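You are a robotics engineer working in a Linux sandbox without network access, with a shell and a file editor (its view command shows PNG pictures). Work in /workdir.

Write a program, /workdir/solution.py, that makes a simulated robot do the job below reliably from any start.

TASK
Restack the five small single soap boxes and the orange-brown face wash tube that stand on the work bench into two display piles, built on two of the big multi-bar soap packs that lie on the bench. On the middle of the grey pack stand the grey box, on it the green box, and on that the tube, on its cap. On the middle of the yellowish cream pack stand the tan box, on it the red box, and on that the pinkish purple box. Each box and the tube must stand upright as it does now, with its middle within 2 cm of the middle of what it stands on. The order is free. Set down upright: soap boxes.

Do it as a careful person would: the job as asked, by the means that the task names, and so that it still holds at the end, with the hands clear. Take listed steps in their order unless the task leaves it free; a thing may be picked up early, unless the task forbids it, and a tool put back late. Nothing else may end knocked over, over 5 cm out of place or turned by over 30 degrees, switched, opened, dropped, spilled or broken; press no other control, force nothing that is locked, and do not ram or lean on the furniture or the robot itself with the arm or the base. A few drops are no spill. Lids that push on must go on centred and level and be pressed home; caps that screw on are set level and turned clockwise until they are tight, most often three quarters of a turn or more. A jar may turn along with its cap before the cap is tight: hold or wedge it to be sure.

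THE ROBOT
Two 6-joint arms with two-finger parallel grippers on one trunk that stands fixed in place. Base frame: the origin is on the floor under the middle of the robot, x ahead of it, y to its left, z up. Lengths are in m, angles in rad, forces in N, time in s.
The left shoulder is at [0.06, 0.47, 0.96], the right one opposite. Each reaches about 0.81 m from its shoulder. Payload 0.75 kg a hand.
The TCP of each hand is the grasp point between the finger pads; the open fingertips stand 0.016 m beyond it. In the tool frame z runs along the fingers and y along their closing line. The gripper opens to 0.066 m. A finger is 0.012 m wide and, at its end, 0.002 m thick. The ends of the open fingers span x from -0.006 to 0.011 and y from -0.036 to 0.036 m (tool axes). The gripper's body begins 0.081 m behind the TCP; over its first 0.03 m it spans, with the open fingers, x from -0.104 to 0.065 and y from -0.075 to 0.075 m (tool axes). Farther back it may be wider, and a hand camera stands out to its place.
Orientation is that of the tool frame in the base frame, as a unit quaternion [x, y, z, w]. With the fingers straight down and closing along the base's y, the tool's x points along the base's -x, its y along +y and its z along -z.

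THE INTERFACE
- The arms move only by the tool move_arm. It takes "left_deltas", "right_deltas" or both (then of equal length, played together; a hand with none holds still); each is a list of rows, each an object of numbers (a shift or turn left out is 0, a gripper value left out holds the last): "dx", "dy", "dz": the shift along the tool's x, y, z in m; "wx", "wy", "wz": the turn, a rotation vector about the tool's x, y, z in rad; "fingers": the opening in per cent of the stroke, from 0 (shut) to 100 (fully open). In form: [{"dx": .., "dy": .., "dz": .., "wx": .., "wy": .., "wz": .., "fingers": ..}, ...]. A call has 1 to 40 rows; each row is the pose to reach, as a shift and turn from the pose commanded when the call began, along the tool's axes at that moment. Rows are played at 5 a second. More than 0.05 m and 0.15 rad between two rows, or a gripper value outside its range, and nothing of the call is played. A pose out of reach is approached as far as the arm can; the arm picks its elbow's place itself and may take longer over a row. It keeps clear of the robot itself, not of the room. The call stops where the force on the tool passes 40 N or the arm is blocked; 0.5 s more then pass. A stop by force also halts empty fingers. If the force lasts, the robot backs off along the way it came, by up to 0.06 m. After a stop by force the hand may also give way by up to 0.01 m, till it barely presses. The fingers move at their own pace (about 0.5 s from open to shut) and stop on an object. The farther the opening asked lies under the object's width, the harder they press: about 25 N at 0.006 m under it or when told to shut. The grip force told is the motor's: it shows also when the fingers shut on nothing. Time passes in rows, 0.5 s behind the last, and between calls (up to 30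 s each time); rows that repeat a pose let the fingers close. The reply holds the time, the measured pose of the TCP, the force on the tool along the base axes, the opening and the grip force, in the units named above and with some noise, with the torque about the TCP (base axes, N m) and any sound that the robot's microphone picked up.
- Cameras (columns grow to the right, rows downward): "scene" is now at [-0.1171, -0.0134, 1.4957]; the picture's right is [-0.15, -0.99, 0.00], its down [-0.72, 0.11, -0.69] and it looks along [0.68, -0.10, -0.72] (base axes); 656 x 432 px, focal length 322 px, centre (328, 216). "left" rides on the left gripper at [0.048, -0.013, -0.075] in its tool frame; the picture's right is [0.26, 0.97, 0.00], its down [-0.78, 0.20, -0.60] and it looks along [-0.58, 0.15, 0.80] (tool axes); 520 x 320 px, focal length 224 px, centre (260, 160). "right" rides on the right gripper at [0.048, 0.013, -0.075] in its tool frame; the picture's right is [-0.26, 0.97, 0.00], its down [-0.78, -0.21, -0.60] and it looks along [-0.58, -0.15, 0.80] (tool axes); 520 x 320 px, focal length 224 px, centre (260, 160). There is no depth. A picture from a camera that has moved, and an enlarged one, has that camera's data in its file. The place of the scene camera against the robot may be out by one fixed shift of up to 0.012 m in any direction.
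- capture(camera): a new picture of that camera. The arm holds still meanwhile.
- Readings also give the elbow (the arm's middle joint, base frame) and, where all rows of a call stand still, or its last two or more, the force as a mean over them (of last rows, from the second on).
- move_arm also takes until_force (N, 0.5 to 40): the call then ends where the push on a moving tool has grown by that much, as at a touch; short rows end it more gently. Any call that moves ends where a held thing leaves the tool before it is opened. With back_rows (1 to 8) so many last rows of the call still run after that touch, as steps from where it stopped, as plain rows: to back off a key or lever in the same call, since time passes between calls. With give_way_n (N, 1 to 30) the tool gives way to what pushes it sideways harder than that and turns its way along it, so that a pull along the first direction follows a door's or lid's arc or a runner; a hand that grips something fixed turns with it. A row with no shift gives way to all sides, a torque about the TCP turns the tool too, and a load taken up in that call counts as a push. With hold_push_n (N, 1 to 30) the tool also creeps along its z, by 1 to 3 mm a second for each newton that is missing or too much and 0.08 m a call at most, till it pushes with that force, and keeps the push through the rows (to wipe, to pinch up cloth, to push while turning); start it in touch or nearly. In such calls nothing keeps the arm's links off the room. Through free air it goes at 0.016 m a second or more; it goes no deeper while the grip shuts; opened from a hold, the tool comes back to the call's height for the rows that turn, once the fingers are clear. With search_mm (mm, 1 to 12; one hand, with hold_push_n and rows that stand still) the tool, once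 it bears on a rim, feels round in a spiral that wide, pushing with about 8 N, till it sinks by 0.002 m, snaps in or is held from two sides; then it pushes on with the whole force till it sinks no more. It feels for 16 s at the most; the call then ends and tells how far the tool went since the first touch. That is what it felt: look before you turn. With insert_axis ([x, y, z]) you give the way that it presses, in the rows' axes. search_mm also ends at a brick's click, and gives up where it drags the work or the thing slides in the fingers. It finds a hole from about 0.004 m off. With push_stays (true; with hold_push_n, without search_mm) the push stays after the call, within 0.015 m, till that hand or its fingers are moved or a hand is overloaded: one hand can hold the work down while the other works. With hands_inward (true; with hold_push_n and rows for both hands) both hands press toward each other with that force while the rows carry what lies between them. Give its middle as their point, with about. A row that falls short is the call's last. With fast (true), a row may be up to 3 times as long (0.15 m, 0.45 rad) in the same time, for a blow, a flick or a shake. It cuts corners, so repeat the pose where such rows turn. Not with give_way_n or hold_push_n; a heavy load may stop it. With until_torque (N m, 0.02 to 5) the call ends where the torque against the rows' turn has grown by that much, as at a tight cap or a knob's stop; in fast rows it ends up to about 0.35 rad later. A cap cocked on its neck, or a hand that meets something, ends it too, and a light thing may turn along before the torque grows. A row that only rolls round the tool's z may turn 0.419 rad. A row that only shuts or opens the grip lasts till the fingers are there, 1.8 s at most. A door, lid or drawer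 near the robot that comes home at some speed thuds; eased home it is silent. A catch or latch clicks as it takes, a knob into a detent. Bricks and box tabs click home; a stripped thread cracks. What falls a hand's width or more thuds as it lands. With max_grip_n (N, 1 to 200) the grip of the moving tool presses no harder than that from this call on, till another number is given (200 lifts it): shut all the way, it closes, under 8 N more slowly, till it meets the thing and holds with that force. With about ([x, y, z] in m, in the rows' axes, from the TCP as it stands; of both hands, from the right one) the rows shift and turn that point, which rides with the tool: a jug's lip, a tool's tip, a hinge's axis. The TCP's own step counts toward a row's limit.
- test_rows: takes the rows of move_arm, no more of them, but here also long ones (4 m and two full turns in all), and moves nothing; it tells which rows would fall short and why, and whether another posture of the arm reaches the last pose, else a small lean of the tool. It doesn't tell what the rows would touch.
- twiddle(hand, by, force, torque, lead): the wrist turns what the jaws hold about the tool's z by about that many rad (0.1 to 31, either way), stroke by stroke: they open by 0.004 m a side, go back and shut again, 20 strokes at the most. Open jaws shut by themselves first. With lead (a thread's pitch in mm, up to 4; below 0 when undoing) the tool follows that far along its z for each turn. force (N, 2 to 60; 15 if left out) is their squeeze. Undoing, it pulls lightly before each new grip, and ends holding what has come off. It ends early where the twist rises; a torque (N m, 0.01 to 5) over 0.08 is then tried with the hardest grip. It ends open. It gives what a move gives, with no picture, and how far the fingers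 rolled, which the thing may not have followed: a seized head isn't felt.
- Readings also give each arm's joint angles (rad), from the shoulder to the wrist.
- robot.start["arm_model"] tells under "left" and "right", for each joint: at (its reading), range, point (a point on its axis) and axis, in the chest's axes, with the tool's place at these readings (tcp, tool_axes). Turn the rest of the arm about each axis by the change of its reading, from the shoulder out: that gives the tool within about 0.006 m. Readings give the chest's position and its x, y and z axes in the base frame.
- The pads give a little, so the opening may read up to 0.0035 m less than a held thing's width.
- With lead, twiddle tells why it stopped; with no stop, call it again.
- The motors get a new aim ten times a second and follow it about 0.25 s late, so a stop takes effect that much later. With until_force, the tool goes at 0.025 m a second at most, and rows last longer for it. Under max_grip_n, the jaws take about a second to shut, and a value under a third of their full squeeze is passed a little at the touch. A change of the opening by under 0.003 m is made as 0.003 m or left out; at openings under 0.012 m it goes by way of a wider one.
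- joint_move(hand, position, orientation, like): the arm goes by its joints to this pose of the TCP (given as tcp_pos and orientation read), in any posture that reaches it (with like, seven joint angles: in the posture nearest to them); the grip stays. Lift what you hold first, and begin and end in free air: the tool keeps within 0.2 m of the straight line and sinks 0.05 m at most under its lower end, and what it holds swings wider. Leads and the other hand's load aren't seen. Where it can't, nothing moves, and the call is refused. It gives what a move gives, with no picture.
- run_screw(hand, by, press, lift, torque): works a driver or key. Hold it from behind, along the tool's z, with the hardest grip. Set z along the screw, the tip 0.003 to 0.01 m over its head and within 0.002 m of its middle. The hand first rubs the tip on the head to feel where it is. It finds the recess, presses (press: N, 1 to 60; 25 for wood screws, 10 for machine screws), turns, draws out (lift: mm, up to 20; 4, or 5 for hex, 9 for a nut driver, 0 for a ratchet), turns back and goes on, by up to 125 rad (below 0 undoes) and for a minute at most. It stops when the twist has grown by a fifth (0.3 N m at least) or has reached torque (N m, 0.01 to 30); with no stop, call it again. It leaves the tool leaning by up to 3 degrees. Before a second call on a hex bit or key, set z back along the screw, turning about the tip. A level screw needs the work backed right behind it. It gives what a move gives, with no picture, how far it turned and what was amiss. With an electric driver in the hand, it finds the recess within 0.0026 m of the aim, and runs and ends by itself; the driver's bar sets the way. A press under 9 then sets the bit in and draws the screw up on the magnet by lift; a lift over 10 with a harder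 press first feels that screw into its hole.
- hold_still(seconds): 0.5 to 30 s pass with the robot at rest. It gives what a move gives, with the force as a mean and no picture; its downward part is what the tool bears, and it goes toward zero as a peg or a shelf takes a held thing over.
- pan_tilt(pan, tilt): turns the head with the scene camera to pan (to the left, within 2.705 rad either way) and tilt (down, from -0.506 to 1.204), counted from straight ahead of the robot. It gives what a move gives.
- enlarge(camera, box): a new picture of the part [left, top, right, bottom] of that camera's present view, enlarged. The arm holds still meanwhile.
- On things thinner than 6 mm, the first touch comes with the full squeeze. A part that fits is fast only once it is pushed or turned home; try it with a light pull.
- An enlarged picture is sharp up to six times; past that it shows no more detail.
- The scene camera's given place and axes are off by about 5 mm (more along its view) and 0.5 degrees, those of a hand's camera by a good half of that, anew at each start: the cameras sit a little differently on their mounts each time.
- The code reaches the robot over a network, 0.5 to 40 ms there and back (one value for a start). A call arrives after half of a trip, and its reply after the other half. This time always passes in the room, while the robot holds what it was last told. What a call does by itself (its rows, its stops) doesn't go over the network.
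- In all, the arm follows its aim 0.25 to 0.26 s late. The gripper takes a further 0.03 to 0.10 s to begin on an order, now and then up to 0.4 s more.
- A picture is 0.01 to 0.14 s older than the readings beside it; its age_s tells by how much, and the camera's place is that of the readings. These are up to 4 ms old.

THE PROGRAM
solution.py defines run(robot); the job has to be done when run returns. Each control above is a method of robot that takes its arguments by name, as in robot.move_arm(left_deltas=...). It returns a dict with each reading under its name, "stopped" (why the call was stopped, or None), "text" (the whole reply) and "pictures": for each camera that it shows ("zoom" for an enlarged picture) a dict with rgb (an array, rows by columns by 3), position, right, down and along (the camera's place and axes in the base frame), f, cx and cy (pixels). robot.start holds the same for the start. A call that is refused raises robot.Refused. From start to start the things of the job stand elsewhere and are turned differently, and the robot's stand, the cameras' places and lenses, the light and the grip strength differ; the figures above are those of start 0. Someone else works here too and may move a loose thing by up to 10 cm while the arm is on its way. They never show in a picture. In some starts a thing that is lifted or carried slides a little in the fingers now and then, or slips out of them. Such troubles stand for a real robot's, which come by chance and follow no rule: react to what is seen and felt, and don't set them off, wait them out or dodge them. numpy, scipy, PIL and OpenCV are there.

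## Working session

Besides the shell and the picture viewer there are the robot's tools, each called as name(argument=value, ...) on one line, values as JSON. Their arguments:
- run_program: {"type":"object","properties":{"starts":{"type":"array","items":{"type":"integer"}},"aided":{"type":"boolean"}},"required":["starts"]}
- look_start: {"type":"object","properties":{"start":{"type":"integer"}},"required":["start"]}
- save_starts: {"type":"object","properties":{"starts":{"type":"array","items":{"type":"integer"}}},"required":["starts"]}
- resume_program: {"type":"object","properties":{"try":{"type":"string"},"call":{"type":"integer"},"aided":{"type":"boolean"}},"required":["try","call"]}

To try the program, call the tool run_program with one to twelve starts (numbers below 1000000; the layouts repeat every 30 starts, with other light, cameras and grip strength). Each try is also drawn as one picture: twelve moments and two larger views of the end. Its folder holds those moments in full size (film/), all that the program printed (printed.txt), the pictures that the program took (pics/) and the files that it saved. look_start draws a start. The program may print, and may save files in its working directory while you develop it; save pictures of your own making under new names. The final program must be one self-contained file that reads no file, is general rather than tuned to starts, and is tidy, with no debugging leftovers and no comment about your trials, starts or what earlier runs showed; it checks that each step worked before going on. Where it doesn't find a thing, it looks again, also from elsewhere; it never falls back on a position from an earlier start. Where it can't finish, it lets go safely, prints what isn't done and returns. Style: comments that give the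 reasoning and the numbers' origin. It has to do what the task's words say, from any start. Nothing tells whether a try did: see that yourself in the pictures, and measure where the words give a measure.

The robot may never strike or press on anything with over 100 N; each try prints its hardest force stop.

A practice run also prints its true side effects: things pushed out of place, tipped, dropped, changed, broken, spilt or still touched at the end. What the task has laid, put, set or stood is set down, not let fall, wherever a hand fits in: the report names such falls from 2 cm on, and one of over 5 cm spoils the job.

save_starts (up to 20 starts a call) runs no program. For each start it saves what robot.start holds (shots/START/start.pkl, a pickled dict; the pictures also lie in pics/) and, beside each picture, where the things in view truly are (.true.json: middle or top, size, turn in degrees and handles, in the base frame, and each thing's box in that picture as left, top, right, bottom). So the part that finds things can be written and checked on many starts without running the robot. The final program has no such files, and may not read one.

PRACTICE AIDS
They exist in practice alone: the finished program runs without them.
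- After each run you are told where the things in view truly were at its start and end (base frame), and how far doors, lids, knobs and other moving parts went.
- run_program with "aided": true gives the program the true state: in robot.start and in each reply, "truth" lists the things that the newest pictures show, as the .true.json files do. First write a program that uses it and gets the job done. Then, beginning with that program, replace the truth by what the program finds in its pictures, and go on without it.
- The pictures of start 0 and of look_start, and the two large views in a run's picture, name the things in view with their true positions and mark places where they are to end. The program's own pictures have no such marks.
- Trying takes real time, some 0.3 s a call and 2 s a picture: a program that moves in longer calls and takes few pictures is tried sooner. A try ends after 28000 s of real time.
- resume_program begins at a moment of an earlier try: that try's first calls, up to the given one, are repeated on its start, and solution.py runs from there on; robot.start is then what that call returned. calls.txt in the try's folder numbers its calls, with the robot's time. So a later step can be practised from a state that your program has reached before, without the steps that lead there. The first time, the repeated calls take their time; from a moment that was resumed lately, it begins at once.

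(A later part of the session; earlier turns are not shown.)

```bash
cd /workdir && ./build.sh final && python unused.py; awk 'length>110{print FILENAME": "FNR}' solution.py; python -m pyflakes solution.py 2>&1 | head; grep -n -i "trial\|start [0-9]\|runs\b\|debug\|practice\|open(\|pickle" solution.py; cat src/10_geometry.py src/20_pictures.py src/40_arm.py
```

```text
2193 lines
python3.13: No module named pyflakes
16:shift and a rotation vector. A box's x runs along it, its y across it and its z to its top.
544:    def residuals(trial):
545:        gaps = ((view.project(apply(trial, points)) - found) * across).sum(1) * weight
546:        prints = smooth_sample(image, view.project(apply(trial, skin))) - learnt
565:            trial = values + change
566:            misfits = [term(pose) for term, pose in zip(terms, poses_of(trial))]
567:            return np.concatenate(misfits + [trial / spread])
607:        trials = []
611:            trials.append((scores.max(), near[scores.argmax()]))
612:        scores, best = map(np.array, zip(*trials))
681:        trials = []
684:            trials.append((values.max(), near[values.argmax()]))
685:        start = difference(guess, max(trials, key=lambda trial: trial[0])[1], about)
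"""Restack five soap boxes and a face wash tube into two piles on two soap packs.

Seeing    The things' sizes and colours are known. The head's camera finds each by its colours,
          fits its outline in an enlarged picture and learns its print, by which any camera
          then tracks it. Whatever else is on the bench is mapped as clutter.
Moving    The arms' readings are some degrees off and their joints stick. Each hand's camera
          measures the first against the things, and the commands make up for the second.
Planning  Each move gets the arm, grasp and way that leave the most room. A thing that can't
          go straight to its pile is first stood on the bench and taken anew; one that has
          fallen where no grasp fits is shoved free.
Checking  The head looks over all things before each move, and at their neighbours before
          each touch; a load is checked all along its way. After any trouble the hands draw
          back, and the job goes on from what the cameras then show.

Lengths are in m and angles in rad. A pose is a 4 x 4 matrix in the base frame; a step is a
shift and a rotation vector. A box's x runs along it, its y across it and its z to its top.
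"""
from collections import Counter, namedtuple
from contextlib import suppress

import cv2
import numpy as np
from scipy.ndimage import distance_transform_edt, map_coordinates
from scipy.optimize import least_squares
from scipy.spatial.transform import Rotation


class Trouble(Exception):
    """A step did not work out; the job takes a fresh look and plans again."""


class Awkward(Trouble):
    """A load sits in the fingers so that it can't be set down where it should."""


class Dangling(Trouble):
    """A box has slid so far that it swings by a corner, or is not to be seen in the fingers at all."""


# ---------------------------------------------------------------- geometry

UP = np.array([0.0, 0.0, 1.0])
BENCH_Z = 0.85                          # height of the bench top
BENCH_X, BENCH_Y = (0.20, 0.76), (-0.70, 0.70)   # where the arms can reach it


def turn(vector):
    """Rotation matrix (or a stack of them) of a rotation vector."""
    return Rotation.from_rotvec(vector).as_matrix()


def turn_vector(matrix):
    return Rotation.from_matrix(matrix).as_rotvec()


def frame(position, axes=np.eye(3)):
    pose = np.eye(4)
    pose[:3, :3], pose[:3, 3] = axes, position
    return pose


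def apply(pose, points):
    """Points carried by a pose, or by each pose of a stack."""
    return points @ np.swapaxes(pose[..., :3, :3], -1, -2) + pose[..., None, :3, 3]


def nudge(pose, step, about=None):
    """The pose shifted by step[:3] and turned by step[3:], both in base axes."""
    step = np.asarray(step, float)
    about = pose[:3, 3] if about is None else about
    spin = turn(step[..., 3:])
    out = np.broadcast_to(pose, step.shape[:-1] + (4, 4)).copy()
    out[..., :3, :3] = spin @ pose[:3, :3]
    out[..., :3, 3] = about + spin @ (pose[:3, 3] - about) + step[..., :3]
    return out


def shifted(pose, shift):
    return frame(pose[:3, 3] + shift, pose[:3, :3])


def difference(start, end, about=None):
    """The step that nudges start onto end."""
    about = start[:3, 3] if about is None else about
    spin = end[:3, :3] @ start[:3, :3].T
    return np.r_[end[:3, 3] - about - spin @ (start[:3, 3] - about), turn_vector(spin)]


def tilt(pose):
    """The angle by which the pose's z is off the vertical."""
    return np.arccos(np.clip(pose[2, 2], -1, 1))


def norm(vectors):
    return np.linalg.norm(vectors, axis=-1)


def unit(vectors):
    return vectors / np.maximum(norm(vectors), 1e-12)[..., None]


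def bearing(vector):
    """The angle of a vector from the base's x, seen from above."""
    return np.arctan2(vector[1], vector[0])


def grid(*axes):
    """Every combination of the values, one to a row."""
    return np.stack(np.meshgrid(*axes, indexing="ij"), -1).reshape(-1, len(axes))


def span(reach, step):
    """Values from -reach to reach, a step apart."""
    count = int(round(reach / step))
    return np.arange(-count, count + 1) * step


class Shape:
    """A solid lofted through level rings of corners, with its middle at the origin.
    The ring numbered seam shows as an edge although the surface is smooth there."""

    def __init__(self, rings, seam=None):
        rings = np.asarray(rings, float)
        levels, n = rings.shape[:2]
        self.corners = rings.reshape(-1, 3)
        self.half = np.abs(self.corners).max(0)
        faces = [[i * n + j, i * n + (j + 1) % n, (i + 1) * n + (j + 1) % n, (i + 1) * n + j]
                 for i in range(levels - 1) for j in range(n)]
        faces += [list(range(n))[::-1], list(range((levels - 1) * n, levels * n))]
        self.faces = [self.corners[face] for face in faces]
        self.middles = np.array([face.mean(0) for face in self.faces])
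        self.normals = unit(np.array([np.cross(face, np.roll(face, -1, 0)).sum(0)
                                      for face in self.faces]))
        beside = {}
        for index, face in enumerate(faces):
            for a, b in zip(face, np.roll(face, -1)):
                beside.setdefault((min(a, b), max(a, b)), []).append(index)
        self.ends, self.beside = np.array(list(beside)), np.array(list(beside.values()))
        cosines = np.prod(self.normals[self.beside], axis=1).sum(1)
        self.sharp = (cosines < 0.5) | (self.ends // n == seam).all(1)

    def edges(self, pose, eye, step):
        """Points along the edges seen from eye, their directions, and which are outline."""
        eye = (eye - pose[:3, 3]) @ pose[:3, :3]
        first, second = (((eye - self.middles) * self.normals).sum(1) > 0)[self.beside].T
        seen = np.flatnonzero((first != second) | (first & second & self.sharp))
        a, b = np.moveaxis(self.corners[self.ends[seen]], 1, 0)
        counts = np.maximum(1, np.round(norm(b - a) / step)).astype(int)
        edge = np.repeat(np.arange(len(seen)), counts)
        share = np.concatenate([(np.arange(count) + 0.5) / count for count in counts])
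        return a[edge] + share[:, None] * (b - a)[edge], unit(b - a)[edge], (first != second)[seen][edge]

    def surface(self, step):
        """Points about a step apart on the four-sided faces, and their normals."""
        points, normals = [], []
        for face, normal in zip(self.faces, self.normals):
            if len(face) == 4:
                counts = [max(1, int(round(norm(face[k] - face[0]) / step))) for k in (1, 3)]
                s, t = grid(*[(np.arange(c) + 0.5) / c for c in counts]).T[..., None]
                points.append((1 - t) * ((1 - s) * face[0] + s * face[1])
                              + t * ((1 - s) * face[3] + s * face[2]))
                normals.append(np.tile(normal, (len(s), 1)))
        return np.concatenate(points), np.concatenate(normals)


def cuboid(*size):
    corners = [(1, 1), (-1, 1), (-1, -1), (1, -1)]
    return Shape(np.array([[(x, y, z) for x, y in corners] for z in (-1, 1)]) * size / 2)


# The tube's elliptic sections as fitted to its outline: height over the foot of the cap,
# half the width along the crimp (its x) and half the thickness across it (its y).
CAP = 0.018         # the cap's height
TUBE_SECTIONS = np.array([(0.0, 0.0212, 0.0212), (CAP, 0.0218, 0.0218), (0.05, 0.0237, 0.0207),
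                          (0.08, 0.0258, 0.017), (0.11, 0.028, 0.0115), (0.14, 0.0302, 0.0062),
                          (0.17, 0.0322, 0.001)])


def tube_shape():
    angles = np.arange(24) * np.pi / 12
    return Shape([np.c_[a * np.cos(angles), b * np.sin(angles), np.full(24, z - 0.085)]
                  for z, a, b in TUBE_SECTIONS], seam=1)


# ---------------------------------------------------------------- pictures

def blur(image, sigma):
    return cv2.GaussianBlur(image, (0, 0), max(sigma, 0.3))


def sample(image, pixels):
    """The image's values at an array of (column, row) places."""
    flat = pixels.reshape(-1, 2).astype(np.float32)
    count = len(flat)
    flat = np.resize(flat, (count // 1024 + 1, 1024, 2))    # remap takes no very long rows
    values = cv2.remap(image, flat, None, cv2.INTER_LINEAR, borderMode=cv2.BORDER_REPLICATE)
    return values.reshape((-1,) + image.shape[2:])[:count].reshape(pixels.shape[:-1] + image.shape[2:])


def square(side):
    return np.ones((max(1, int(side)),) * 2, np.uint8)


# Logarithms of red, green and blue to lightness, redness and yellowness.
OPPONENT = np.array([[1 / 3, 1, 0.5], [1 / 3, -1, 0.5], [1 / 3, 0, -1]], np.float32)


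class View:
    """A picture and its camera. Colours are logarithms counted from the bench top's,
    which takes out the light and the camera's brightness and colour cast."""

    def __init__(self, picture, correction=np.eye(4), white=None):
        axes = np.array([picture["right"], picture["down"], picture["along"]]).T
        self.pose = correction @ frame(picture["position"], Rotation.from_matrix(axes).as_matrix())
        self.focal = picture["f"]
        self.centre = np.array([picture["cx"], picture["cy"]]) - 0.5
        self.size = np.array(picture["rgb"].shape[1::-1])
        colour = np.log(picture["rgb"].astype(np.float32) + 12) @ OPPONENT   # 12 tames dark grain
        self.white = self.bench_colour(colour) if white is None else white
        self.colour = colour - self.white
        self.clear = np.ones(self.size[::-1], np.float32)       # 0 where the robot is in the way
        self.cache = {}

    @property
    def eye(self):
        return self.pose[:3, 3]

    def project(self, points):
        local = (points - self.eye) @ self.pose[:3, :3]
        return local[..., :2] / np.maximum(local[..., 2:], 1e-3) * self.focal + self.centre

    def scale(self, point):
        """Pixels to a metre at that point."""
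        return self.focal / max((point - self.eye) @ self.pose[:3, 2], 0.03)

    def holds(self, pixels):
        return ((pixels > 2) & (pixels < self.size - 3)).all(-1)

    def bench_colour(self, colour):
        """Most of the bench is bare, and lighter than what stands on it or hides it."""
        pixels = self.project(grid(np.arange(0.3, 0.7, 0.01), np.arange(-0.6, 0.6, 0.01), [BENCH_Z]))
        pixels = pixels[self.holds(pixels)]
        values = sample(colour, pixels) if len(pixels) > 50 else colour.reshape(-1, 3)
        return np.median(values[values[:, 0] >= np.median(values[:, 0])], axis=0)

    def blurred(self, sigma):
        key = round(np.log2(max(sigma, 0.5)) * 4)
        if key not in self.cache:
            self.cache[key] = blur(self.colour, 2 ** (key / 4))
        return self.cache[key]

    def hull(self, points):
        """The polygon around the points in the picture."""
        return cv2.convexHull(np.clip(self.project(points), -1e4, 1e4).astype(np.int32))

    def discs(self, middles, radii):
        """A picture that is 1 on these balls."""
        image = np.zeros(self.size[::-1], np.uint8)
        for middle, radius in zip(middles, radii):
            column, row = np.clip(self.project(middle), -1e4, 1e4).astype(int)
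            cv2.circle(image, (column, row), int(radius * self.scale(middle)), 1, -1)
        return image

    def mask_robot(self, possible, certain=0):
        """The robot is black in broad patches. So are bar codes and print in the shade,
        so black counts only in the part of the picture where the robot possibly is."""
        light, red, yellow = np.moveaxis(self.blurred(1.5), -1, 0)
        black = ((light < -1.0) & (np.hypot(red, yellow) < 0.13)).astype(np.uint8)
        black = cv2.morphologyEx(black, cv2.MORPH_OPEN, square(7))
        self.clear *= 1 - cv2.dilate(black & possible | certain, square(9))

    def detail(self, sigma):
        """Lightness at the scale of sigma pixels, less shading, in units of its local contrast."""
        key = ("detail", round(np.log2(max(sigma, 0.7)) * 4))
        if key not in self.cache:
            sigma, clear = 2 ** (key[1] / 4), self.clear

            def mean(image, width):
                return blur(image * clear, width) / (blur(clear, width) + 1e-3)

            band = mean(self.colour[..., 0], sigma) - mean(self.colour[..., 0], 3 * sigma)
            self.cache[key] = clear * band / np.sqrt(mean(band ** 2, 4 * sigma) + 0.015 ** 2)
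        return self.cache[key]

    def features(self, scale):
        """Colour and busyness of print, both over about 3 mm at scale pixels to a metre."""
        if "features" not in self.cache:
            band = (self.blurred(0.0008 * scale) - self.blurred(0.0025 * scale))[..., 0]
            self.cache["features"] = np.dstack([self.blurred(0.003 * scale),
                                                np.sqrt(blur(band ** 2, 0.003 * scale))])
        return self.cache["features"]

    def bare(self, scale):
        """1 where the picture shows bare bench: pale, grey and unprinted."""
        light, red, yellow, busy = np.moveaxis(self.features(scale), -1, 0)
        return ((light > -0.35) & (np.hypot(red, yellow) < 0.05) & (busy < 0.035)).astype(np.uint8)


def contrast(step):
    """Size of a colour step; hue counts more, as shadows leave it alone."""
    return np.sqrt(step[..., 0] ** 2 + 3 * (step[..., 1:] ** 2).sum(-1))


# ---------------------------------------------------------------- the arms

def tool_axes(heading, lean):
    """Fingers leaning from straight down toward the heading, and closing level."""
    return turn(heading * UP) @ turn([0, np.pi - lean, 0])


class Links:
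    """An arm's kinematics, from the model that the robot gives of itself."""

    def __init__(self, model, chest):
        points = np.array(model["point"])
        self.shoulder = points[1] + chest
        self.upper = norm(points[3] - points[1])
        self.fore = norm(points[5] - points[3])
        self.hand = norm(model["tcp"] - points[5])
        # The upper arm is cranked: it leans forward by this much when its joint reads zero.
        self.crank = np.arccos(unit(points[3] - points[1])[2]) * np.sign(
            np.cross(UP, points[3] - points[1]) @ model["axis"][1]) - model["at"][1]
        self.low, self.high = np.delete(model["range"], 2, axis=0).T

    def solve(self, poses):
        """Joint angles (elbow up, wrist bent down), elbow and wrist for a stack of tool poses."""
        wrist = poses[..., :3, 3] - self.hand * poses[..., :3, 2]
        x, y, z = np.moveaxis(wrist - self.shoulder, -1, 0)
        swing, stretch = np.arctan2(y, x), np.sqrt(x * x + y * y + z * z)
        bend = np.arccos(np.clip((stretch ** 2 - self.upper ** 2 - self.fore ** 2)
                                 / (2 * self.upper * self.fore), -1, 1))
        lift = np.arctan2(np.hypot(x, y), z) - np.arctan2(self.fore * np.sin(bend),
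                                                          self.upper + self.fore * np.cos(bend))
        swung = turn(swing[..., None] * UP)
        elbow = self.shoulder + self.upper * (swung @ turn(lift[..., None] * [0, 1, 0]))[..., 2]
        local = np.swapaxes(swung @ turn((lift + bend)[..., None] * [0, 1, 0]), -1, -2) @ poses[..., :3, :3]
        angles = np.stack([swing, lift - self.crank, bend + self.crank,
                           np.arctan2(local[..., 1, 2], local[..., 0, 2]),
                           np.arccos(np.clip(local[..., 2, 2], -1, 1)),
                           np.arctan2(local[..., 2, 1], -local[..., 2, 0])], -1)
        return angles, elbow, wrist

    def forward(self, angles):
        swing, lift, bend, roll, pitch, spin = angles
        upper = turn(swing * UP) @ turn([0, lift + self.crank, 0])
        fore = upper @ turn([0, bend - self.crank, 0])
        axes = fore @ turn(roll * UP) @ turn([0, pitch, 0]) @ turn(spin * UP)
        return frame(self.shoulder + self.upper * upper[:, 2] + self.fore * fore[:, 2]
                     + self.hand * axes[:, 2], axes)
```

```bash
cd /workdir && sed -n 140,520p src/30_things.py
```

```text
        value = np.take_along_axis(sample(maps, pixels), colour[..., None], -1)[..., 0]
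        seen = view.holds(pixels) & (sample(depth, pixels) > norm(some[:, None, :3, 3] - view.eye))
        scores.append((np.where(seen, value, 0.2) * weight).sum(1) / weight.sum(1))
    return np.concatenate(scores)


def edge_points(view, thing, pose, step):
    """Points on the thing's seen edges, their pixels, the ways along and (outward) across
    the edges in the picture, and which of them are outline."""
    points, ways, outline = thing.shape.edges(pose, view.eye, step)
    pixels = view.project(apply(pose, points))
    along = unit(view.project(apply(pose, points + 1e-4 * ways)) - pixels)
    across = along[:, ::-1] * [1, -1]
    across *= np.where(((pixels - pixels.mean(0)) * across).sum(1, keepdims=True) < 0, -1, 1)
    return points, pixels, along, across, outline


def outline_score(view, thing, pose, poses, width, scale, free=None):
    """For each of the poses near pose: how much of its edges the picture shows within width,
    and how much more of the thing's colours lie just inside its outline than outside."""
    points, _, along, across, outline = edge_points(view, thing, pose, 0.005)
    near = view.scale(pose[:3, 3])
    reach = max(width * near, 0.8)
    image = view.blurred(0.6 * reach)
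    pixels = view.project(apply(poses, points))
    # A true edge keeps its sign over some millimetres; the print's little steps do not.
    step = contrast(sum(sample(image, pixels + k * near * along + reach * across)
                        - sample(image, pixels + k * near * along - reach * across)
                        for k in (-0.003, 0, 0.003)) / 3)
    seen = view.holds(pixels) * sample(view.clear if free is None else free, pixels)
    edges = (seen * step / (step + 0.2) + (1 - seen) * UNSEEN).mean(-1)
    alike = likeness_maps(view, thing, scale)[..., -1].copy()
    rim, out = pixels[:, outline], near * across[outline]
    drop = seen[:, outline] * (sample(alike, rim - 0.005 * out) - sample(alike, rim + 0.008 * out))
    return edges + 0.5 * drop.mean(-1)


def known_print(view, thing, pose, stride=1):
    """Indices of the learnt skin points that face the camera."""
    known = np.flatnonzero(thing.sharpness > 0)[::stride]
    return known[facing(view, pose, thing.skin[known], thing.skin_normals[known]) > 0.25]


def print_score(view, thing, pose, poses, level, free=None):
    """For each of the poses near pose, the correlation of the learnt print with the
    picture and the area of print (m^2) that it rests on."""
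    known = known_print(view, thing, pose, 3)
    image = view.detail(PRINT_SCALES[level] * view.scale(pose[:3, 3]))
    pixels = view.project(apply(poses, thing.skin[known]))
    seen = view.holds(pixels) * sample(view.clear if free is None else free, pixels)
    value, learnt = sample(image, pixels), thing.print[known, level]
    power = np.sqrt((seen * value ** 2).sum(-1) * (seen * learnt ** 2).sum(-1))
    # The 5 keeps a few points from agreeing by chance.
    return (seen * value * learnt).sum(-1) / (power + 5), seen.sum(-1) * 3 * SKIN_STEP ** 2


def trust(area):
    """0 to 1: the weight of so much print. A box's end, 24 cm^2, earns 0.7."""
    return area / (area + 1e-3)


def learn_print(view, thing, pose, others):
    """Keep the print of those parts of the thing that this view shows best so far."""
    pixels = view.project(apply(pose, thing.skin))
    scale = view.scale(pose[:3, 3])
    free = cv2.erode(unhidden(view, pose, others), square(2 * int(0.002 * scale) + 1))
    cosine = facing(view, pose, thing.skin, thing.skin_normals)
    sharpness = cosine * scale * ((cosine > 0.25) & view.holds(pixels) & (sample(free, pixels) > 0.99))
    better = sharpness > 1.6 * thing.sharpness      # learning it anew each time would let it drift
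    if better.any():
        for level, size in enumerate(PRINT_SCALES):
            thing.print[better, level] = sample(view.detail(size * scale), pixels[better])
        thing.sharpness[better] = sharpness[better]


def misfit(view, thing, pose, others, reach):
    """A function that tells how badly a pose within reach of this one explains the picture:
    the gaps from the thing's edges to the picture's, and the differences of the print."""
    scale, free = view.scale(pose[:3, 3]), unhidden(view, pose, others)
    points, pixels, along, across, _ = edge_points(view, thing, pose, 0.003)
    seen = view.holds(pixels) & (sample(free, pixels) > 0.99)
    points, pixels, along, across = points[seen], pixels[seen], along[seen], across[seen]
    radius = max(2, int(round(reach * scale)))
    offsets = np.arange(-radius - 2, radius + 3)
    lines = pixels[:, None] + offsets[:, None] * across[:, None]
    profile = np.mean([sample(view.blurred(0.7), lines + k * scale * along[:, None])
                       for k in span(0.0012, 0.0006)], axis=0)
    strength, offsets = contrast(profile[:, 2:] - profile[:, :-2]), offsets[1:-1]
    best = (strength * np.exp(-0.5 * (offsets / radius) ** 2))[:, 1:-1].argmax(1) + 1
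    before, peak, after = (strength[np.arange(len(best)), best + k] for k in (-1, 0, 1))
    fraction = np.clip(0.5 * (before - after) / np.minimum(before - 2 * peak + after, -1e-6), -1, 1)
    found = pixels + (offsets[best] + fraction)[:, None] * across
    weight = peak / (peak + 0.1) / (0.4 + 0.3 * radius)

    level = 0 if reach > 0.002 else 1
    known = known_print(view, thing, pose, 2)
    pixels = view.project(apply(pose, thing.skin[known]))
    known = known[view.holds(pixels) & (sample(free, pixels) > 0.99)]
    image = view.detail(PRINT_SCALES[level] * scale) if len(known) else view.clear
    skin, learnt = thing.skin[known], thing.print[known, level]

    def residuals(trial):
        gaps = ((view.project(apply(trial, points)) - found) * across).sum(1) * weight
        prints = smooth_sample(image, view.project(apply(trial, skin))) - learnt
        return np.r_[0.5 * gaps / np.sqrt(1 + np.abs(gaps)), 0.3 * prints]   # far gaps count little
    return residuals


def smooth_sample(image, pixels):
    """As sample, but free of its 1/32 pixel steps, so that it can be differentiated."""
    return map_coordinates(image, pixels[:, ::-1].T, order=1, mode="nearest")


def fit(sights, poses_of, spread, start=None, reaches=(0.003, 0.0015, 0.001)):
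    """The parameters that best explain the sights, a list of (view, thing, others).
    poses_of gives a pose for each sight; spread is how far from zero a parameter may be expected."""
    values = np.zeros(len(spread)) if start is None else start
    for reach in reaches:
        terms = [misfit(view, thing, pose, others, reach)
                 for (view, thing, others), pose in zip(sights, poses_of(values))]

        def residuals(change):
            trial = values + change
            misfits = [term(pose) for term, pose in zip(terms, poses_of(trial))]
            return np.concatenate(misfits + [trial / spread])

        values = values + least_squares(residuals, 0 * spread, x_scale=spread, max_nfev=8, ftol=1e-3).x
    return values


def doubt(shift, angle):
    """The spread of a step that may be off by so much along and about each axis."""
    return np.r_[[shift] * 3, [angle] * 3]


def peaks(scores, places, count, apart):
    """Indices of the best scores whose places lie apart from each other."""
    chosen, scores = [], scores.astype(float)
    while len(chosen) < count and np.isfinite(scores.max()):
        chosen.append(scores.argmax())
        scores[norm(places - places[chosen[-1]]) < apart] = -np.inf
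    return chosen


def slide(values):
    """The step of a thing that moves by x, y and yaw on a level face."""
    values = np.asarray(values, float)
    return np.concatenate([values[..., :2], np.zeros(values.shape[:-1] + (3,)), values[..., 2:]], -1)


def rest_height(thing, axes):
    """How far the thing's middle is over its lowest point."""
    return -(thing.shape.corners @ axes[2]).min()


def on_bench(thing):
    return thing.position[2] - rest_height(thing, thing.pose[:3, :3]) < BENCH_Z + 0.012


def home_in(view, thing, pose, known, scale, stages):
    """Shift and turn the pose on its level face to the best score for outline and colours, and
    return both. Each stage gives the reach and step of the shifts, then those of the turns."""
    free, depth = unhidden(view, pose, known), distances(view, known)
    for shift, step, yaw, yaw_step in stages:
        trials = []
        for turned in nudge(pose, slide(grid([0], [0], span(yaw, yaw_step)))):
            near = nudge(turned, slide(grid(span(shift, step), span(shift, step), [0])))
            scores = outline_score(view, thing, turned, near, 0.0006 * (1 + 1000 * step), scale, free)
            trials.append((scores.max(), near[scores.argmax()]))
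        scores, best = map(np.array, zip(*trials))
        scores = scores + 0.5 * colour_score(view, thing, best, scale, depth)
        pose = best[scores.argmax()]
    return scores.max(), pose


def search(view, thing, rest, places, known):
    """Likely poses of the thing at any of the places, lying as rest has it: (score, pose), best
    first. known are the other things with their poses: it cannot be where they are."""
    places = places + rest_height(thing, rest) * UP
    for other, where in known:
        places = places[distance_to(other, where, places) > 0.012]
    if not len(places):
        return []
    scale, depth, pixels = view.scale(places.mean(0)), distances(view, known), view.project(places)
    alike = likeness_maps(view, thing, scale)[..., -1]
    alike = np.where(sample(depth, pixels) > norm(places - view.eye),
                     *(sample(blur(image, 0.012 * scale), pixels) for image in (alike, alike * (depth > 8))))
    places = places[alike >= max(np.sort(alike)[-2000:][0], 0.4 * alike.max())]
    poses = nudge(frame((0, 0, 0), rest), np.c_[np.repeat(places, 12, 0), np.zeros((12 * len(places), 2)),
                                                np.tile(np.arange(12) * np.pi / 6, len(places))])
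    two_ended = thing.is_tube and rest[2, 2] < 0.9      # else half a turn leaves its outline the same
    if not two_ended:
        poses = poses.reshape(-1, 12, 4, 4)[:, :6].reshape(-1, 4, 4)
    stages = [(0.02, 0.004, np.pi if two_ended else np.pi / 2, np.pi / 18),
              (0.006, 0.002, 0.2, 0.05), (0.002, 0.001, 0.04, 0.02)]
    results = [home_in(view, thing, poses[index], known, scale, stages)
               for index in peaks(colour_score(view, thing, poses, scale, depth), poses[:, :3, 3], 5, 0.04)]
    return sorted(results, key=lambda result: -result[0])


def evidence(view, thing, pose, others):
    """How well the picture bears the pose out, and how much of the thing (m^2) it shows.
    A true pose gives the print a correlation of 0.5 to 0.9, a false one under 0.3; a crisp
    outline adds to that. The tube is mostly plain, so there the outline has the first word."""
    free, scale = unhidden(view, pose, others), view.scale(pose[:3, 3])
    pixels = edge_points(view, thing, pose, 0.005)[1]
    share = (view.holds(pixels) * sample(free, pixels)).mean()
    outline = outline_score(view, thing, pose, pose[None], 0.001, scale, free)[0]
    outline = (outline - UNSEEN * (1 - share)) / max(share, 0.3)
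    (match,), (area,) = print_score(view, thing, pose, pose[None], 1, free)
    if thing.is_tube:
        return outline + 0.6 * (match - 0.55) * trust(area), share ** 3 * thing.size[0] * thing.size[2]
    return match + max(0.0, outline - 0.55), area


def track(view, thing, guess, reach, others, spread, about=None):
    """The thing's pose, sought up to reach to either side of the guess as the camera sees it.
    spread is the doubt in the guess (shifts, and turns about that point), for what the
    picture leaves open."""
    about = guess[:3, 3] if about is None else about
    distance = norm(guess[:3, 3] - view.eye)
    ray = (guess[:3, 3] - view.eye) / distance
    side = unit(np.cross(ray, view.pose[:3, 1]))
    swings = np.array([side, np.cross(ray, side)]) / distance
    scale, free = view.scale(guess[:3, 3]), unhidden(view, guess, others)

    def around(pose, shift, step, width, level=0):
        turns = grid(span(shift, step), span(shift, step)) @ swings
        poses = nudge(pose, np.c_[0 * turns, turns], view.eye)
        match, area = print_score(view, thing, pose, poses, level, free)
        return poses, outline_score(view, thing, pose, poses, width, scale, free) + match * trust(area)

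    poses, scores = around(guess, reach, 0.0025, 0.003)
    scores += 0.5 * colour_score(view, thing, poses, scale, distances(view, others))
    scores -= 0.1 * ((poses[:, :3, 3] - guess[:3, 3]) ** 2).sum(1) / reach ** 2
    depths = [0] if distance > 0.5 or reach < 0.01 else span(0.012, 0.012)   # from afar depth hardly shows
    found = []
    for index in peaks(scores, poses[:, :3, 3], 3, 0.008):
        trials = []
        for depth, roll in grid(depths, span(0.06, 0.06)):
            near, values = around(nudge(poses[index], np.r_[depth * ray, roll * ray]), 0.003, 0.0015, 0.002)
            trials.append((values.max(), near[values.argmax()]))
        start = difference(guess, max(trials, key=lambda trial: trial[0])[1], about)
        step = fit([(view, thing, others)], lambda step: [nudge(guess, step, about)], spread, start)
        pose = nudge(guess, step, about)
        found.append((around(pose, 0, 1, 0.001, 1)[1][0], pose))
        belief, area = evidence(view, thing, pose, others)
        if belief > CERTAIN and area > 2e-3:
            break
    return max(found, key=lambda result: result[0])[1]


def settle_on_level(view, thing, pose, others):
    """The pose refined by shifts and turns on the level face that the thing is on.
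    A tube that lies there may also slope and roll."""
    loose = 0.1 if thing.is_tube and tilt(pose) > 0.5 else 1e-4

    def poses_of(step):
        moved = nudge(pose, slide(step[:3])) @ frame((0, 0, 0), turn([step[3], 0, step[4]]))
        rise = rest_height(thing, moved[:3, :3]) - rest_height(thing, pose[:3, :3])
        return [shifted(moved, rise * UP)]

    return poses_of(fit([(view, thing, others)], poses_of, np.array([0.01, 0.01, 0.1, loose, loose])))[0]


def verify(view, thing, others):
    """The evidence that the thing is where it was, the area shown and its exact pose."""
    def judged(pose):
        return (*evidence(view, thing, pose, others), pose)

    # With its top hidden, the fit may slide onto the edge of what hides it.
    belief, area, pose = max(judged(thing.pose), judged(settle_on_level(view, thing, thing.pose, others)),
                             key=lambda result: result[0])
    # Print that is off by a whole period (10 mm on a box, a 27 mm bar in a pack) still gives
    # up to 0.8. It is found out by another place, at least half a period away, that does better.
    if REFUTED < belief < 0.85 and area > 1.5e-3:
        stages = [(0.032, 0.004, 0.3, 0.1), (0.004, 0.002, 0.08, 0.04)]
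        rival = home_in(view, thing, pose, others, view.scale(thing.position), stages)[1]
        rival_belief, rival_area, rival = judged(settle_on_level(view, thing, rival, others))
        if rival_belief > max(belief + 0.1, CONFIRMED) and rival_area > 1.5e-3:
            return rival_belief * (norm(rival[:3, 3] - thing.position) < 0.005), rival_area, rival
    return belief, area, pose


def way_up(view, box, others):
    """Above 0 if the box's z points to its top, below 0 if to its bottom, 0 if that can't be
    seen. Top and bottom look alike, but each large face has a white label or bar code that
    covers the band 15 mm below its middle, and not the band 15 mm above."""
    side = unit(view.eye - box.position) @ box.pose[:3, 1]
    band = grid(span(0.019, 0.0005), [np.sign(side) * box.shape.half[1]], 0.0154 + span(0.0012, 0.0006))
    pixels = view.project(apply(box.pose, np.array([band * [1, 1, -1], band])))
    seen = view.holds(pixels) * sample(unhidden(view, box.pose, others), pixels)
    if abs(side) < 0.2 or seen.mean() < 0.9:
        return 0.0
    light, red, yellow = np.moveaxis(sample(view.blurred(0.0004 * view.scale(box.position)), pixels), -1, 0)
    white = light - 2 * np.hypot(red, yellow)
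    below, above = np.percentile(white, 90, axis=1) + 0.5 * white.mean(1)   # the bars darken the mean
    return below - above


def recognise(view, thing, pose, others):
    """The score and the exact pose of a thing that a wider picture suggests at pose. Its outline
    fits several ways round; the print that fits best adds to the score, while faces that were
    never seen count neither for nor against."""
    scale, free = view.scale(pose[:3, 3]), unhidden(view, pose, others)
    pose = home_in(view, thing, pose, others, scale, [(0.008, 0.002, 0.12, 0.04)])[1]
    halves = [(0, 0, 0), (0, 0, np.pi)] + [(np.pi, 0, 0), (0, np.pi, 0)] * thing.is_box
    results = []
    for half in halves if thing.sharpness.any() else halves[:1]:
        way = settle_on_level(view, thing, pose @ frame((0, 0, 0), turn(half)), others)
        (match,), (area,) = print_score(view, thing, way, way[None], 1, free)
        score = home_in(view, thing, way, others, scale, [(0, 0.0007, 0, 1)])[0]
        # The tube's outline may fit as well if it slopes, but then it needs something to lean on.
        gaps = [distance_to(other, where, apply(way, thing.spots)).min() for other, where in others]
        afloat = 0.15 < abs(way[2, 2]) < 0.9 and abs(min(gaps, default=1)) > 0.005
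        results.append((score + (match - 0.3) * trust(area / 3) - 0.15 * afloat, way))
    return max(results, key=lambda result: result[0])


def track_in_hand(looks, thing, hand, held):
    """Find a thing that was at held in the hand, and may have slid and turned since. Each of the
    looks is a view and what else stands in it; each gets the evidence, the area shown and a pose.
    They judge each place together: a camera that sees only a patch of a repeating print
    can't tell a slide by a whole period from none."""
    # The pads centre the thing and square it up, except that the tube may spin on its narrow sides.
    axis = np.abs(held[1, :3]).argmax()
    spin = 0.5 * (thing.is_tube and axis == 0)
    square_up = np.cross(held[:3, axis], [0, np.sign(held[1, axis]), 0]) * (spin == 0)
    before = hand @ nudge(held, np.r_[0, -held[1, 3], 0, square_up])

    def spun(pose, angle):
        return pose @ frame((0, 0, 0), turn(angle * UP))

    def scan(view, others, pose, shifts, swings, spins, width):
        scale, free = view.scale(hand[:3, 3]), unhidden(view, pose, others)
        poses, scores = [], []
        for swing, angle in grid(swings, spins):
            turned = nudge(spun(pose, angle), np.r_[0, 0, 0, swing * hand[:3, 1]], hand[:3, 3])
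            poses.append(nudge(turned, np.c_[shifts, 0 * shifts]))
            scores.append(outline_score(view, thing, turned, poses[-1], width, scale, free)
                          + print_score(view, thing, turned, poses[-1], 0, free)[0])
        poses = np.concatenate(poses)
        return poses[peaks(np.concatenate(scores), poses[:, :3, 3], 3, 0.008)]

    def refine(view, others, pose):
        sway = 0.003 if norm(view.eye - hand[:3, 3]) < 0.2 else 0.0002     # from afar, the pads know better
        shifts = grid(span(0.004, 0.002), span(sway, 0.0015), span(0.004, 0.002)) @ hand[:3, :3].T
        pose = scan(view, others, pose, shifts, span(0.05, 0.025), span(spin, 0.125), 0.0015)[0]
        local = np.linalg.inv(hand) @ pose

        def poses_of(step):
            return [hand @ spun(nudge(local, step[:6]), step[6])]

        pose, = poses_of(fit([(view, thing, others)], poses_of,
                             np.array([0.003, sway, 0.003, 0.003, 0.05, 0.003, 0.001 + spin / 5])))
        return (*evidence(view, thing, pose, others), pose)

    def support(results):
        return sum(max(belief - REFUTED, 0) * trust(3 * area) for belief, area, _ in results)

    found = [[refine(*look, before) for look in looks]]
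    sure = CERTAIN if thing.is_tube else 1.0        # print that is off by a period gets near to this
    if support(found[0]) < 0.2 or any(belief < sure and area > 5e-4 for belief, area, _ in found[0]):
        # It slides downward, at most until it leaves the fingertips, or up where it is set on something.
        aside = unit(np.cross(hand[:3, 1], UP))
        down = np.cross(hand[:3, 1], aside)
        shifts = grid(span(0.015, 0.0025), np.arange(-0.02, 0.056, 0.0025)) @ [aside, down]
        for look in looks:
            for pose in scan(*look, before, shifts, span(0.7, 0.07), span(0.7 * spin, 0.35), 0.0025):
                found.append([refine(*look, pose) for look in looks])
    return max(found, key=support)
```

```bash
cd /workdir && cp solution.py final_051.py && cp -r src src_051 && md5sum solution.py
```

```text
5adcae3c4deabec9c5cc8366c503a3d5  solution.py
```

run_program(starts=[198,199,200,201,202,203])

```text
start 198: the program ran to its end; ended at 372 s after 463 calls; force stops 0; side effects: none; picture: runs/051_start198/film.png
truly, at the start (base frame, m): menthol soap box middle [0.375, 0.248, 0.882], turned 90.0 degrees; dusty rose soap pack middle [0.528, 0.149, 0.879], turned 137.0 degrees; shea soap box middle [0.339, -0.033, 0.882], turned 90.0 degrees; dusty lemon soap pack middle [0.511, -0.059, 0.878], turned -16.0 degrees; aloe soap box middle [0.374, 0.373, 0.882], turned 90.0 degrees; tulsi soap box middle [0.396, -0.127, 0.882], turned 90.0 degrees; honey soap box middle [0.42, -0.333, 0.882], turned 90.0 degrees; clay face wash tube middle [0.536, 0.34, 0.935], turned -33.0 degrees; shelf care card middle [0.62, -0.17, 0.85], turned -90.0 degrees; dusty aqua soap pack middle [0.67, 0.15, 0.878], turned 90.0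 degrees
truly, at the end (base frame, m): menthol soap box middle [0.53, 0.145, 0.941], turned -80.0 degrees; dusty rose soap pack middle [0.528, 0.149, 0.879], turned 137.0 degrees; shea soap box middle [0.513, -0.06, 0.938], turned 112.0 degrees; dusty lemon soap pack middle [0.511, -0.059, 0.878], turned -16.0 degrees; aloe soap box middle [0.534, 0.145, 1.005], turned 108.0 degrees; tulsi soap box middle [0.516, -0.06, 1.002], turned 82.0 degrees; honey soap box middle [0.519, -0.059, 1.066], turned -105.0 degrees; clay face wash tube middle [0.538, 0.146, 1.122], turned -72.0 degrees
truly, parts that move: stamp's sprung foot slides from 0 (shut) to 12 (open) mm: -0 at the start, -0 to -0 on the way, -0 at the end; print key slides from 0 (shut) to 2 (open) mm: -0 at the start, -0 to -0 on the way, -0 at the end; kitchen scale tare button slides from 0 (shut) to 2 (open) mm: -0 at the start, -0 to -0 on the way, -0 at the end; scan key slides from 0 (shut) to 2 (open) mm: -0 at the start, -0 to -0 on the way, -0 at the end; top pedestal drawer slides from 0 (shut) to 455 (open) mm: 0 at the start, 0 to 0 on the way, 0 at the end; spray bottle trigger turns from 0 (shut) to 20 (open) degrees: -0 at the start, -0 to -0 on the way, -0 at the end
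Both piles stand.

start 199: the program ran to its end; ended at 383 s after 464 calls; force stops 0; side effects: none; picture: runs/051_start199/film.png
truly, at the start (base frame, m): menthol soap box middle [0.329, 0.112, 0.882], turned 90.0 degrees; dusty rose soap pack middle [0.474, 0.154, 0.879], turned -86.0 degrees; shea soap box middle [0.354, -0.007, 0.882], turned 90.0 degrees; dusty lemon soap pack middle [0.491, -0.017, 0.878], turned -144.0 degrees; aloe soap box middle [0.344, 0.277, 0.882], turned 90.0 degrees; tulsi soap box middle [0.335, -0.202, 0.882], turned 90.0 degrees; honey soap box middle [0.417, -0.219, 0.882], turned 90.0 degrees; clay face wash tube middle [0.42, 0.246, 0.935], turned 59.0 degrees
truly, at the end (base frame, m): menthol soap box middle [0.475, 0.153, 0.941], turned -153.0 degrees; dusty rose soap pack middle [0.474, 0.154, 0.879], turned -86.0 degrees; shea soap box middle [0.494, -0.014, 0.938], turned 65.0 degrees; dusty lemon soap pack middle [0.491, -0.017, 0.878], turned -144.0 degrees; aloe soap box middle [0.477, 0.151, 1.005], turned 72.0 degrees; tulsi soap box middle [0.495, -0.012, 1.002], turned -114.0 degrees; honey soap box middle [0.498, -0.013, 1.066], turned 58.0 degrees; clay face wash tube middle [0.476, 0.153, 1.122], turned 102.0 degrees
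truly, parts that move: stamp's sprung foot slides from 0 (shut) to 12 (open) mm: -0 at the start, -0 to -0 on the way, -0 at the end; scan key slides from 0 (shut) to 2 (open) mm: -0 at the start, -0 to -0 on the way, -0 at the end; spray bottle trigger turns from 0 (shut) to 20 (open) degrees: -0 at the start, -0 to -0 on the way, -0 at the end; kitchen scale tare button slides from 0 (shut) to 2 (open) mm: -0 at the start, -0 to -0 on the way, -0 at the end
Both piles stand.

start 200: the program ran to its end; ended at 446 s after 507 calls; force stops 0; side effects: none; picture: runs/051_start200/film.png
truly, at the start (base frame, m): menthol soap box middle [0.388, 0.182, 0.882], turned 90.0 degrees; dusty rose soap pack middle [0.586, 0.09, 0.879], turned 96.0 degrees; shea soap box middle [0.428, -0.148, 0.882], turned 90.0 degrees; dusty lemon soap pack middle [0.565, -0.074, 0.878], turned 95.0 degrees; aloe soap box middle [0.357, 0.335, 0.882], turned 90.0 degrees; tulsi soap box middle [0.418, -0.293, 0.882], turned 90.0 degrees; honey soap box middle [0.544, -0.299, 0.882], turned 90.0 degrees; clay face wash tube middle [0.474, 0.455, 0.935], turned -107.0 degrees
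truly, at the end (base frame, m): menthol soap box middle [0.587, 0.088, 0.941], turned -38.0 degrees; dusty rose soap pack middle [0.586, 0.09, 0.879], turned 96.0 degrees; shea soap box middle [0.566, -0.074, 0.938], turned 73.0 degrees; dusty lemon soap pack middle [0.565, -0.074, 0.878], turned 95.0 degrees; aloe soap box middle [0.588, 0.088, 1.005], turned -46.0 degrees; tulsi soap box middle [0.568, -0.073, 1.002], turned -107.0 degrees; honey soap box middle [0.572, -0.073, 1.066], turned 58.0 degrees; clay face wash tube middle [0.589, 0.089, 1.122], turned 119.0 degrees
truly, parts that move: stamp's sprung foot slides from 0 (shut) to 12 (open) mm: -0 at the start, -0 to -0 on the way, -0 at the end; scan key slides from 0 (shut) to 2 (open) mm: -0 at the start, -0 to -0 on the way, -0 at the end; print key slides from 0 (shut) to 2 (open) mm: -0 at the start, -0 to -0 on the way, -0 at the end; kitchen scale tare button slides from 0 (shut) to 2 (open) mm: -0 at the start, -0 to -0 on the way, -0 at the end; spray bottle trigger turns from 0 (shut) to 20 (open) degrees: -0 at the start, -0 to -0 on the way, -0 at the end; label printer lid turns from 0 (shut) to 105 (open) degrees: -0 at the start, -0 to -0 on the way, -0 at the end; top pedestal drawer slides from 0 (shut) to 455 (open) mm: 0 at the start, 0 to 0 on the way, 0 at the end
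Both piles stand.

start 201: the program ran to its end; ended at 511 s after 584 calls; force stops 0; side effects: none; picture: runs/051_start201/film.png
truly, at the start (base frame, m): menthol soap box middle [0.386, 0.194, 0.882], turned 90.0 degrees; dusty rose soap pack middle [0.527, 0.169, 0.879], turned -8.0 degrees; shea soap box middle [0.405, -0.063, 0.882], turned 90.0 degrees; dusty lemon soap pack middle [0.53, -0.021, 0.878], turned 44.0 degrees; aloe soap box middle [0.474, 0.326, 0.882], turned 90.0 degrees; tulsi soap box middle [0.357, -0.207, 0.882], turned 90.0 degrees; honey soap box middle [0.521, -0.309, 0.882], turned 90.0 degrees; clay face wash tube middle [0.578, 0.317, 0.935], turned 174.0 degrees
truly, at the end (base frame, m): menthol soap box middle [0.53, 0.166, 0.941], turned 164.0 degrees; dusty rose soap pack middle [0.527, 0.169, 0.879], turned -8.0 degrees; shea soap box middle [0.531, -0.019, 0.938], turned -107.0 degrees; dusty lemon soap pack middle [0.53, -0.021, 0.878], turned 44.0 degrees; aloe soap box middle [0.531, 0.165, 1.005], turned 142.0 degrees; tulsi soap box middle [0.535, -0.019, 1.002], turned 66.0 degrees; honey soap box middle [0.538, -0.02, 1.066], turned -122.0 degrees; clay face wash tube middle [0.533, 0.163, 1.122], turned -158.0 degrees
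truly, parts that move: stamp's sprung foot slides from 0 (shut) to 12 (open) mm: -0 at the start, -0 to -0 on the way, -0 at the end; label printer lid turns from 0 (shut) to 105 (open) degrees: -0 at the start, -0 to -0 on the way, -0 at the end; top pedestal drawer slides from 0 (shut) to 455 (open) mm: 0 at the start, 0 to 0 on the way, 0 at the end; print key slides from 0 (shut) to 2 (open) mm: -0 at the start, -0 to -0 on the way, -0 at the end; scan key slides from 0 (shut) to 2 (open) mm: -0 at the start, -0 to -0 on the way, -0 at the end; kitchen scale tare button slides from 0 (shut) to 2 (open) mm: -0 at the start, -0 to -0 on the way, -0 at the end; spray bottle trigger turns from 0 (shut) to 20 (open) degrees: -0 at the start, -0 to -0 on the way, -0 at the end
Both piles stand.

start 202: the program ran to its end; ended at 439 s after 515 calls; force stops 0; side effects: none; picture: runs/051_start202/film.png
truly, at the start (base frame, m): menthol soap box middle [0.449, 0.151, 0.882], turned 90.0 degrees; dusty rose soap pack middle [0.595, 0.264, 0.879], turned -16.0 degrees; shea soap box middle [0.458, -0.019, 0.882], turned 90.0 degrees; dusty lemon soap pack middle [0.605, 0.008, 0.878], turned -23.0 degrees; aloe soap box middle [0.472, 0.397, 0.882], turned 90.0 degrees; tulsi soap box middle [0.619, -0.275, 0.882], turned 90.0 degrees; honey soap box middle [0.458, -0.227, 0.882], turned 90.0 degrees; clay face wash tube middle [0.5, 0.481, 0.935], turned -1.0 degrees
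truly, at the end (base frame, m): menthol soap box middle [0.594, 0.263, 0.941], turned 98.0 degrees; dusty rose soap pack middle [0.595, 0.264, 0.879], turned -16.0 degrees; shea soap box middle [0.607, 0.008, 0.938], turned 120.0 degrees; dusty lemon soap pack middle [0.605, 0.008, 0.878], turned -23.0 degrees; aloe soap box middle [0.595, 0.263, 1.005], turned -83.0 degrees; tulsi soap box middle [0.61, 0.009, 1.002], turned 53.0 degrees; honey soap box middle [0.613, 0.009, 1.066], turned 53.0 degrees; clay face wash tube middle [0.595, 0.263, 1.122], turned 30.0 degrees
truly, parts that move: stamp's sprung foot slides from 0 (shut) to 12 (open) mm: -0 at the start, -0 to -0 on the way, -0 at the end; spray bottle trigger turns from 0 (shut) to 20 (open) degrees: -0 at the start, -0 to -0 on the way, -0 at the end; scan key slides from 0 (shut) to 2 (open) mm: -0 at the start, -0 to -0 on the way, -0 at the end; kitchen scale tare button slides from 0 (shut) to 2 (open) mm: -0 at the start, -0 to -0 on the way, -0 at the end; print key slides from 0 (shut) to 2 (open) mm: -0 at the start, -0 to -0 on the way, -0 at the end; label printer lid turns from 0 (shut) to 105 (open) degrees: -0 at the start, -0 to -0 on the way, -0 at the end; top pedestal drawer slides from 0 (shut) to 455 (open) mm: 0 at the start, 0 to 0 on the way, 0 at the end
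Both piles stand.

start 203: the program ran to its end; ended at 362 s after 440 calls; force stops 0; side effects: none; picture: runs/051_start203/film.png
truly, at the start (base frame, m): menthol soap box middle [0.366, 0.178, 0.882], turned 90.0 degrees; dusty rose soap pack middle [0.477, 0.152, 0.879], turned -75.0 degrees; shea soap box middle [0.315, -0.067, 0.882], turned 90.0 degrees; dusty lemon soap pack middle [0.507, -0.181, 0.878], turned -166.0 degrees; aloe soap box middle [0.484, 0.362, 0.882], turned 90.0 degrees; tulsi soap box middle [0.413, -0.179, 0.882], turned 90.0 degrees; honey soap box middle [0.384, -0.332, 0.882], turned 90.0 degrees; clay face wash tube middle [0.421, 0.473, 0.935], turned -127.0 degrees; shelf care card middle [0.62, -0.22, 0.85], turned -90.0 degrees
truly, at the end (base frame, m): menthol soap box middle [0.478, 0.15, 0.941], turned 127.0 degrees; dusty rose soap pack middle [0.477, 0.152, 0.879], turned -75.0 degrees; shea soap box middle [0.511, -0.182, 0.938], turned 58.0 degrees; dusty lemon soap pack middle [0.507, -0.181, 0.878], turned -166.0 degrees; aloe soap box middle [0.479, 0.151, 1.005], turned -52.0 degrees; tulsi soap box middle [0.512, -0.181, 1.002], turned -145.0 degrees; honey soap box middle [0.514, -0.181, 1.066], turned 35.0 degrees; clay face wash tube middle [0.478, 0.151, 1.122], turned 105.0 degrees
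truly, parts that move: stamp's sprung foot slides from 0 (shut) to 12 (open) mm: -0 at the start, -0 to -0 on the way, -0 at the end; kitchen scale tare button slides from 0 (shut) to 2 (open) mm: -0 at the start, -0 to -0 on the way, -0 at the end; scan key slides from 0 (shut) to 2 (open) mm: -0 at the start, -0 to -0 on the way, -0 at the end; spray bottle trigger turns from 0 (shut) to 20 (open) degrees: -0 at the start, -0 to -0 on the way, -0 at the end; print key slides from 0 (shut) to 2 (open) mm: -0 at the start, -0 to -0 on the way, -0 at the end; top pedestal drawer slides from 0 (shut) to 455 (open) mm: 0 at the start, 0 to 0 on the way, 0 at the end
Both piles stand.
```

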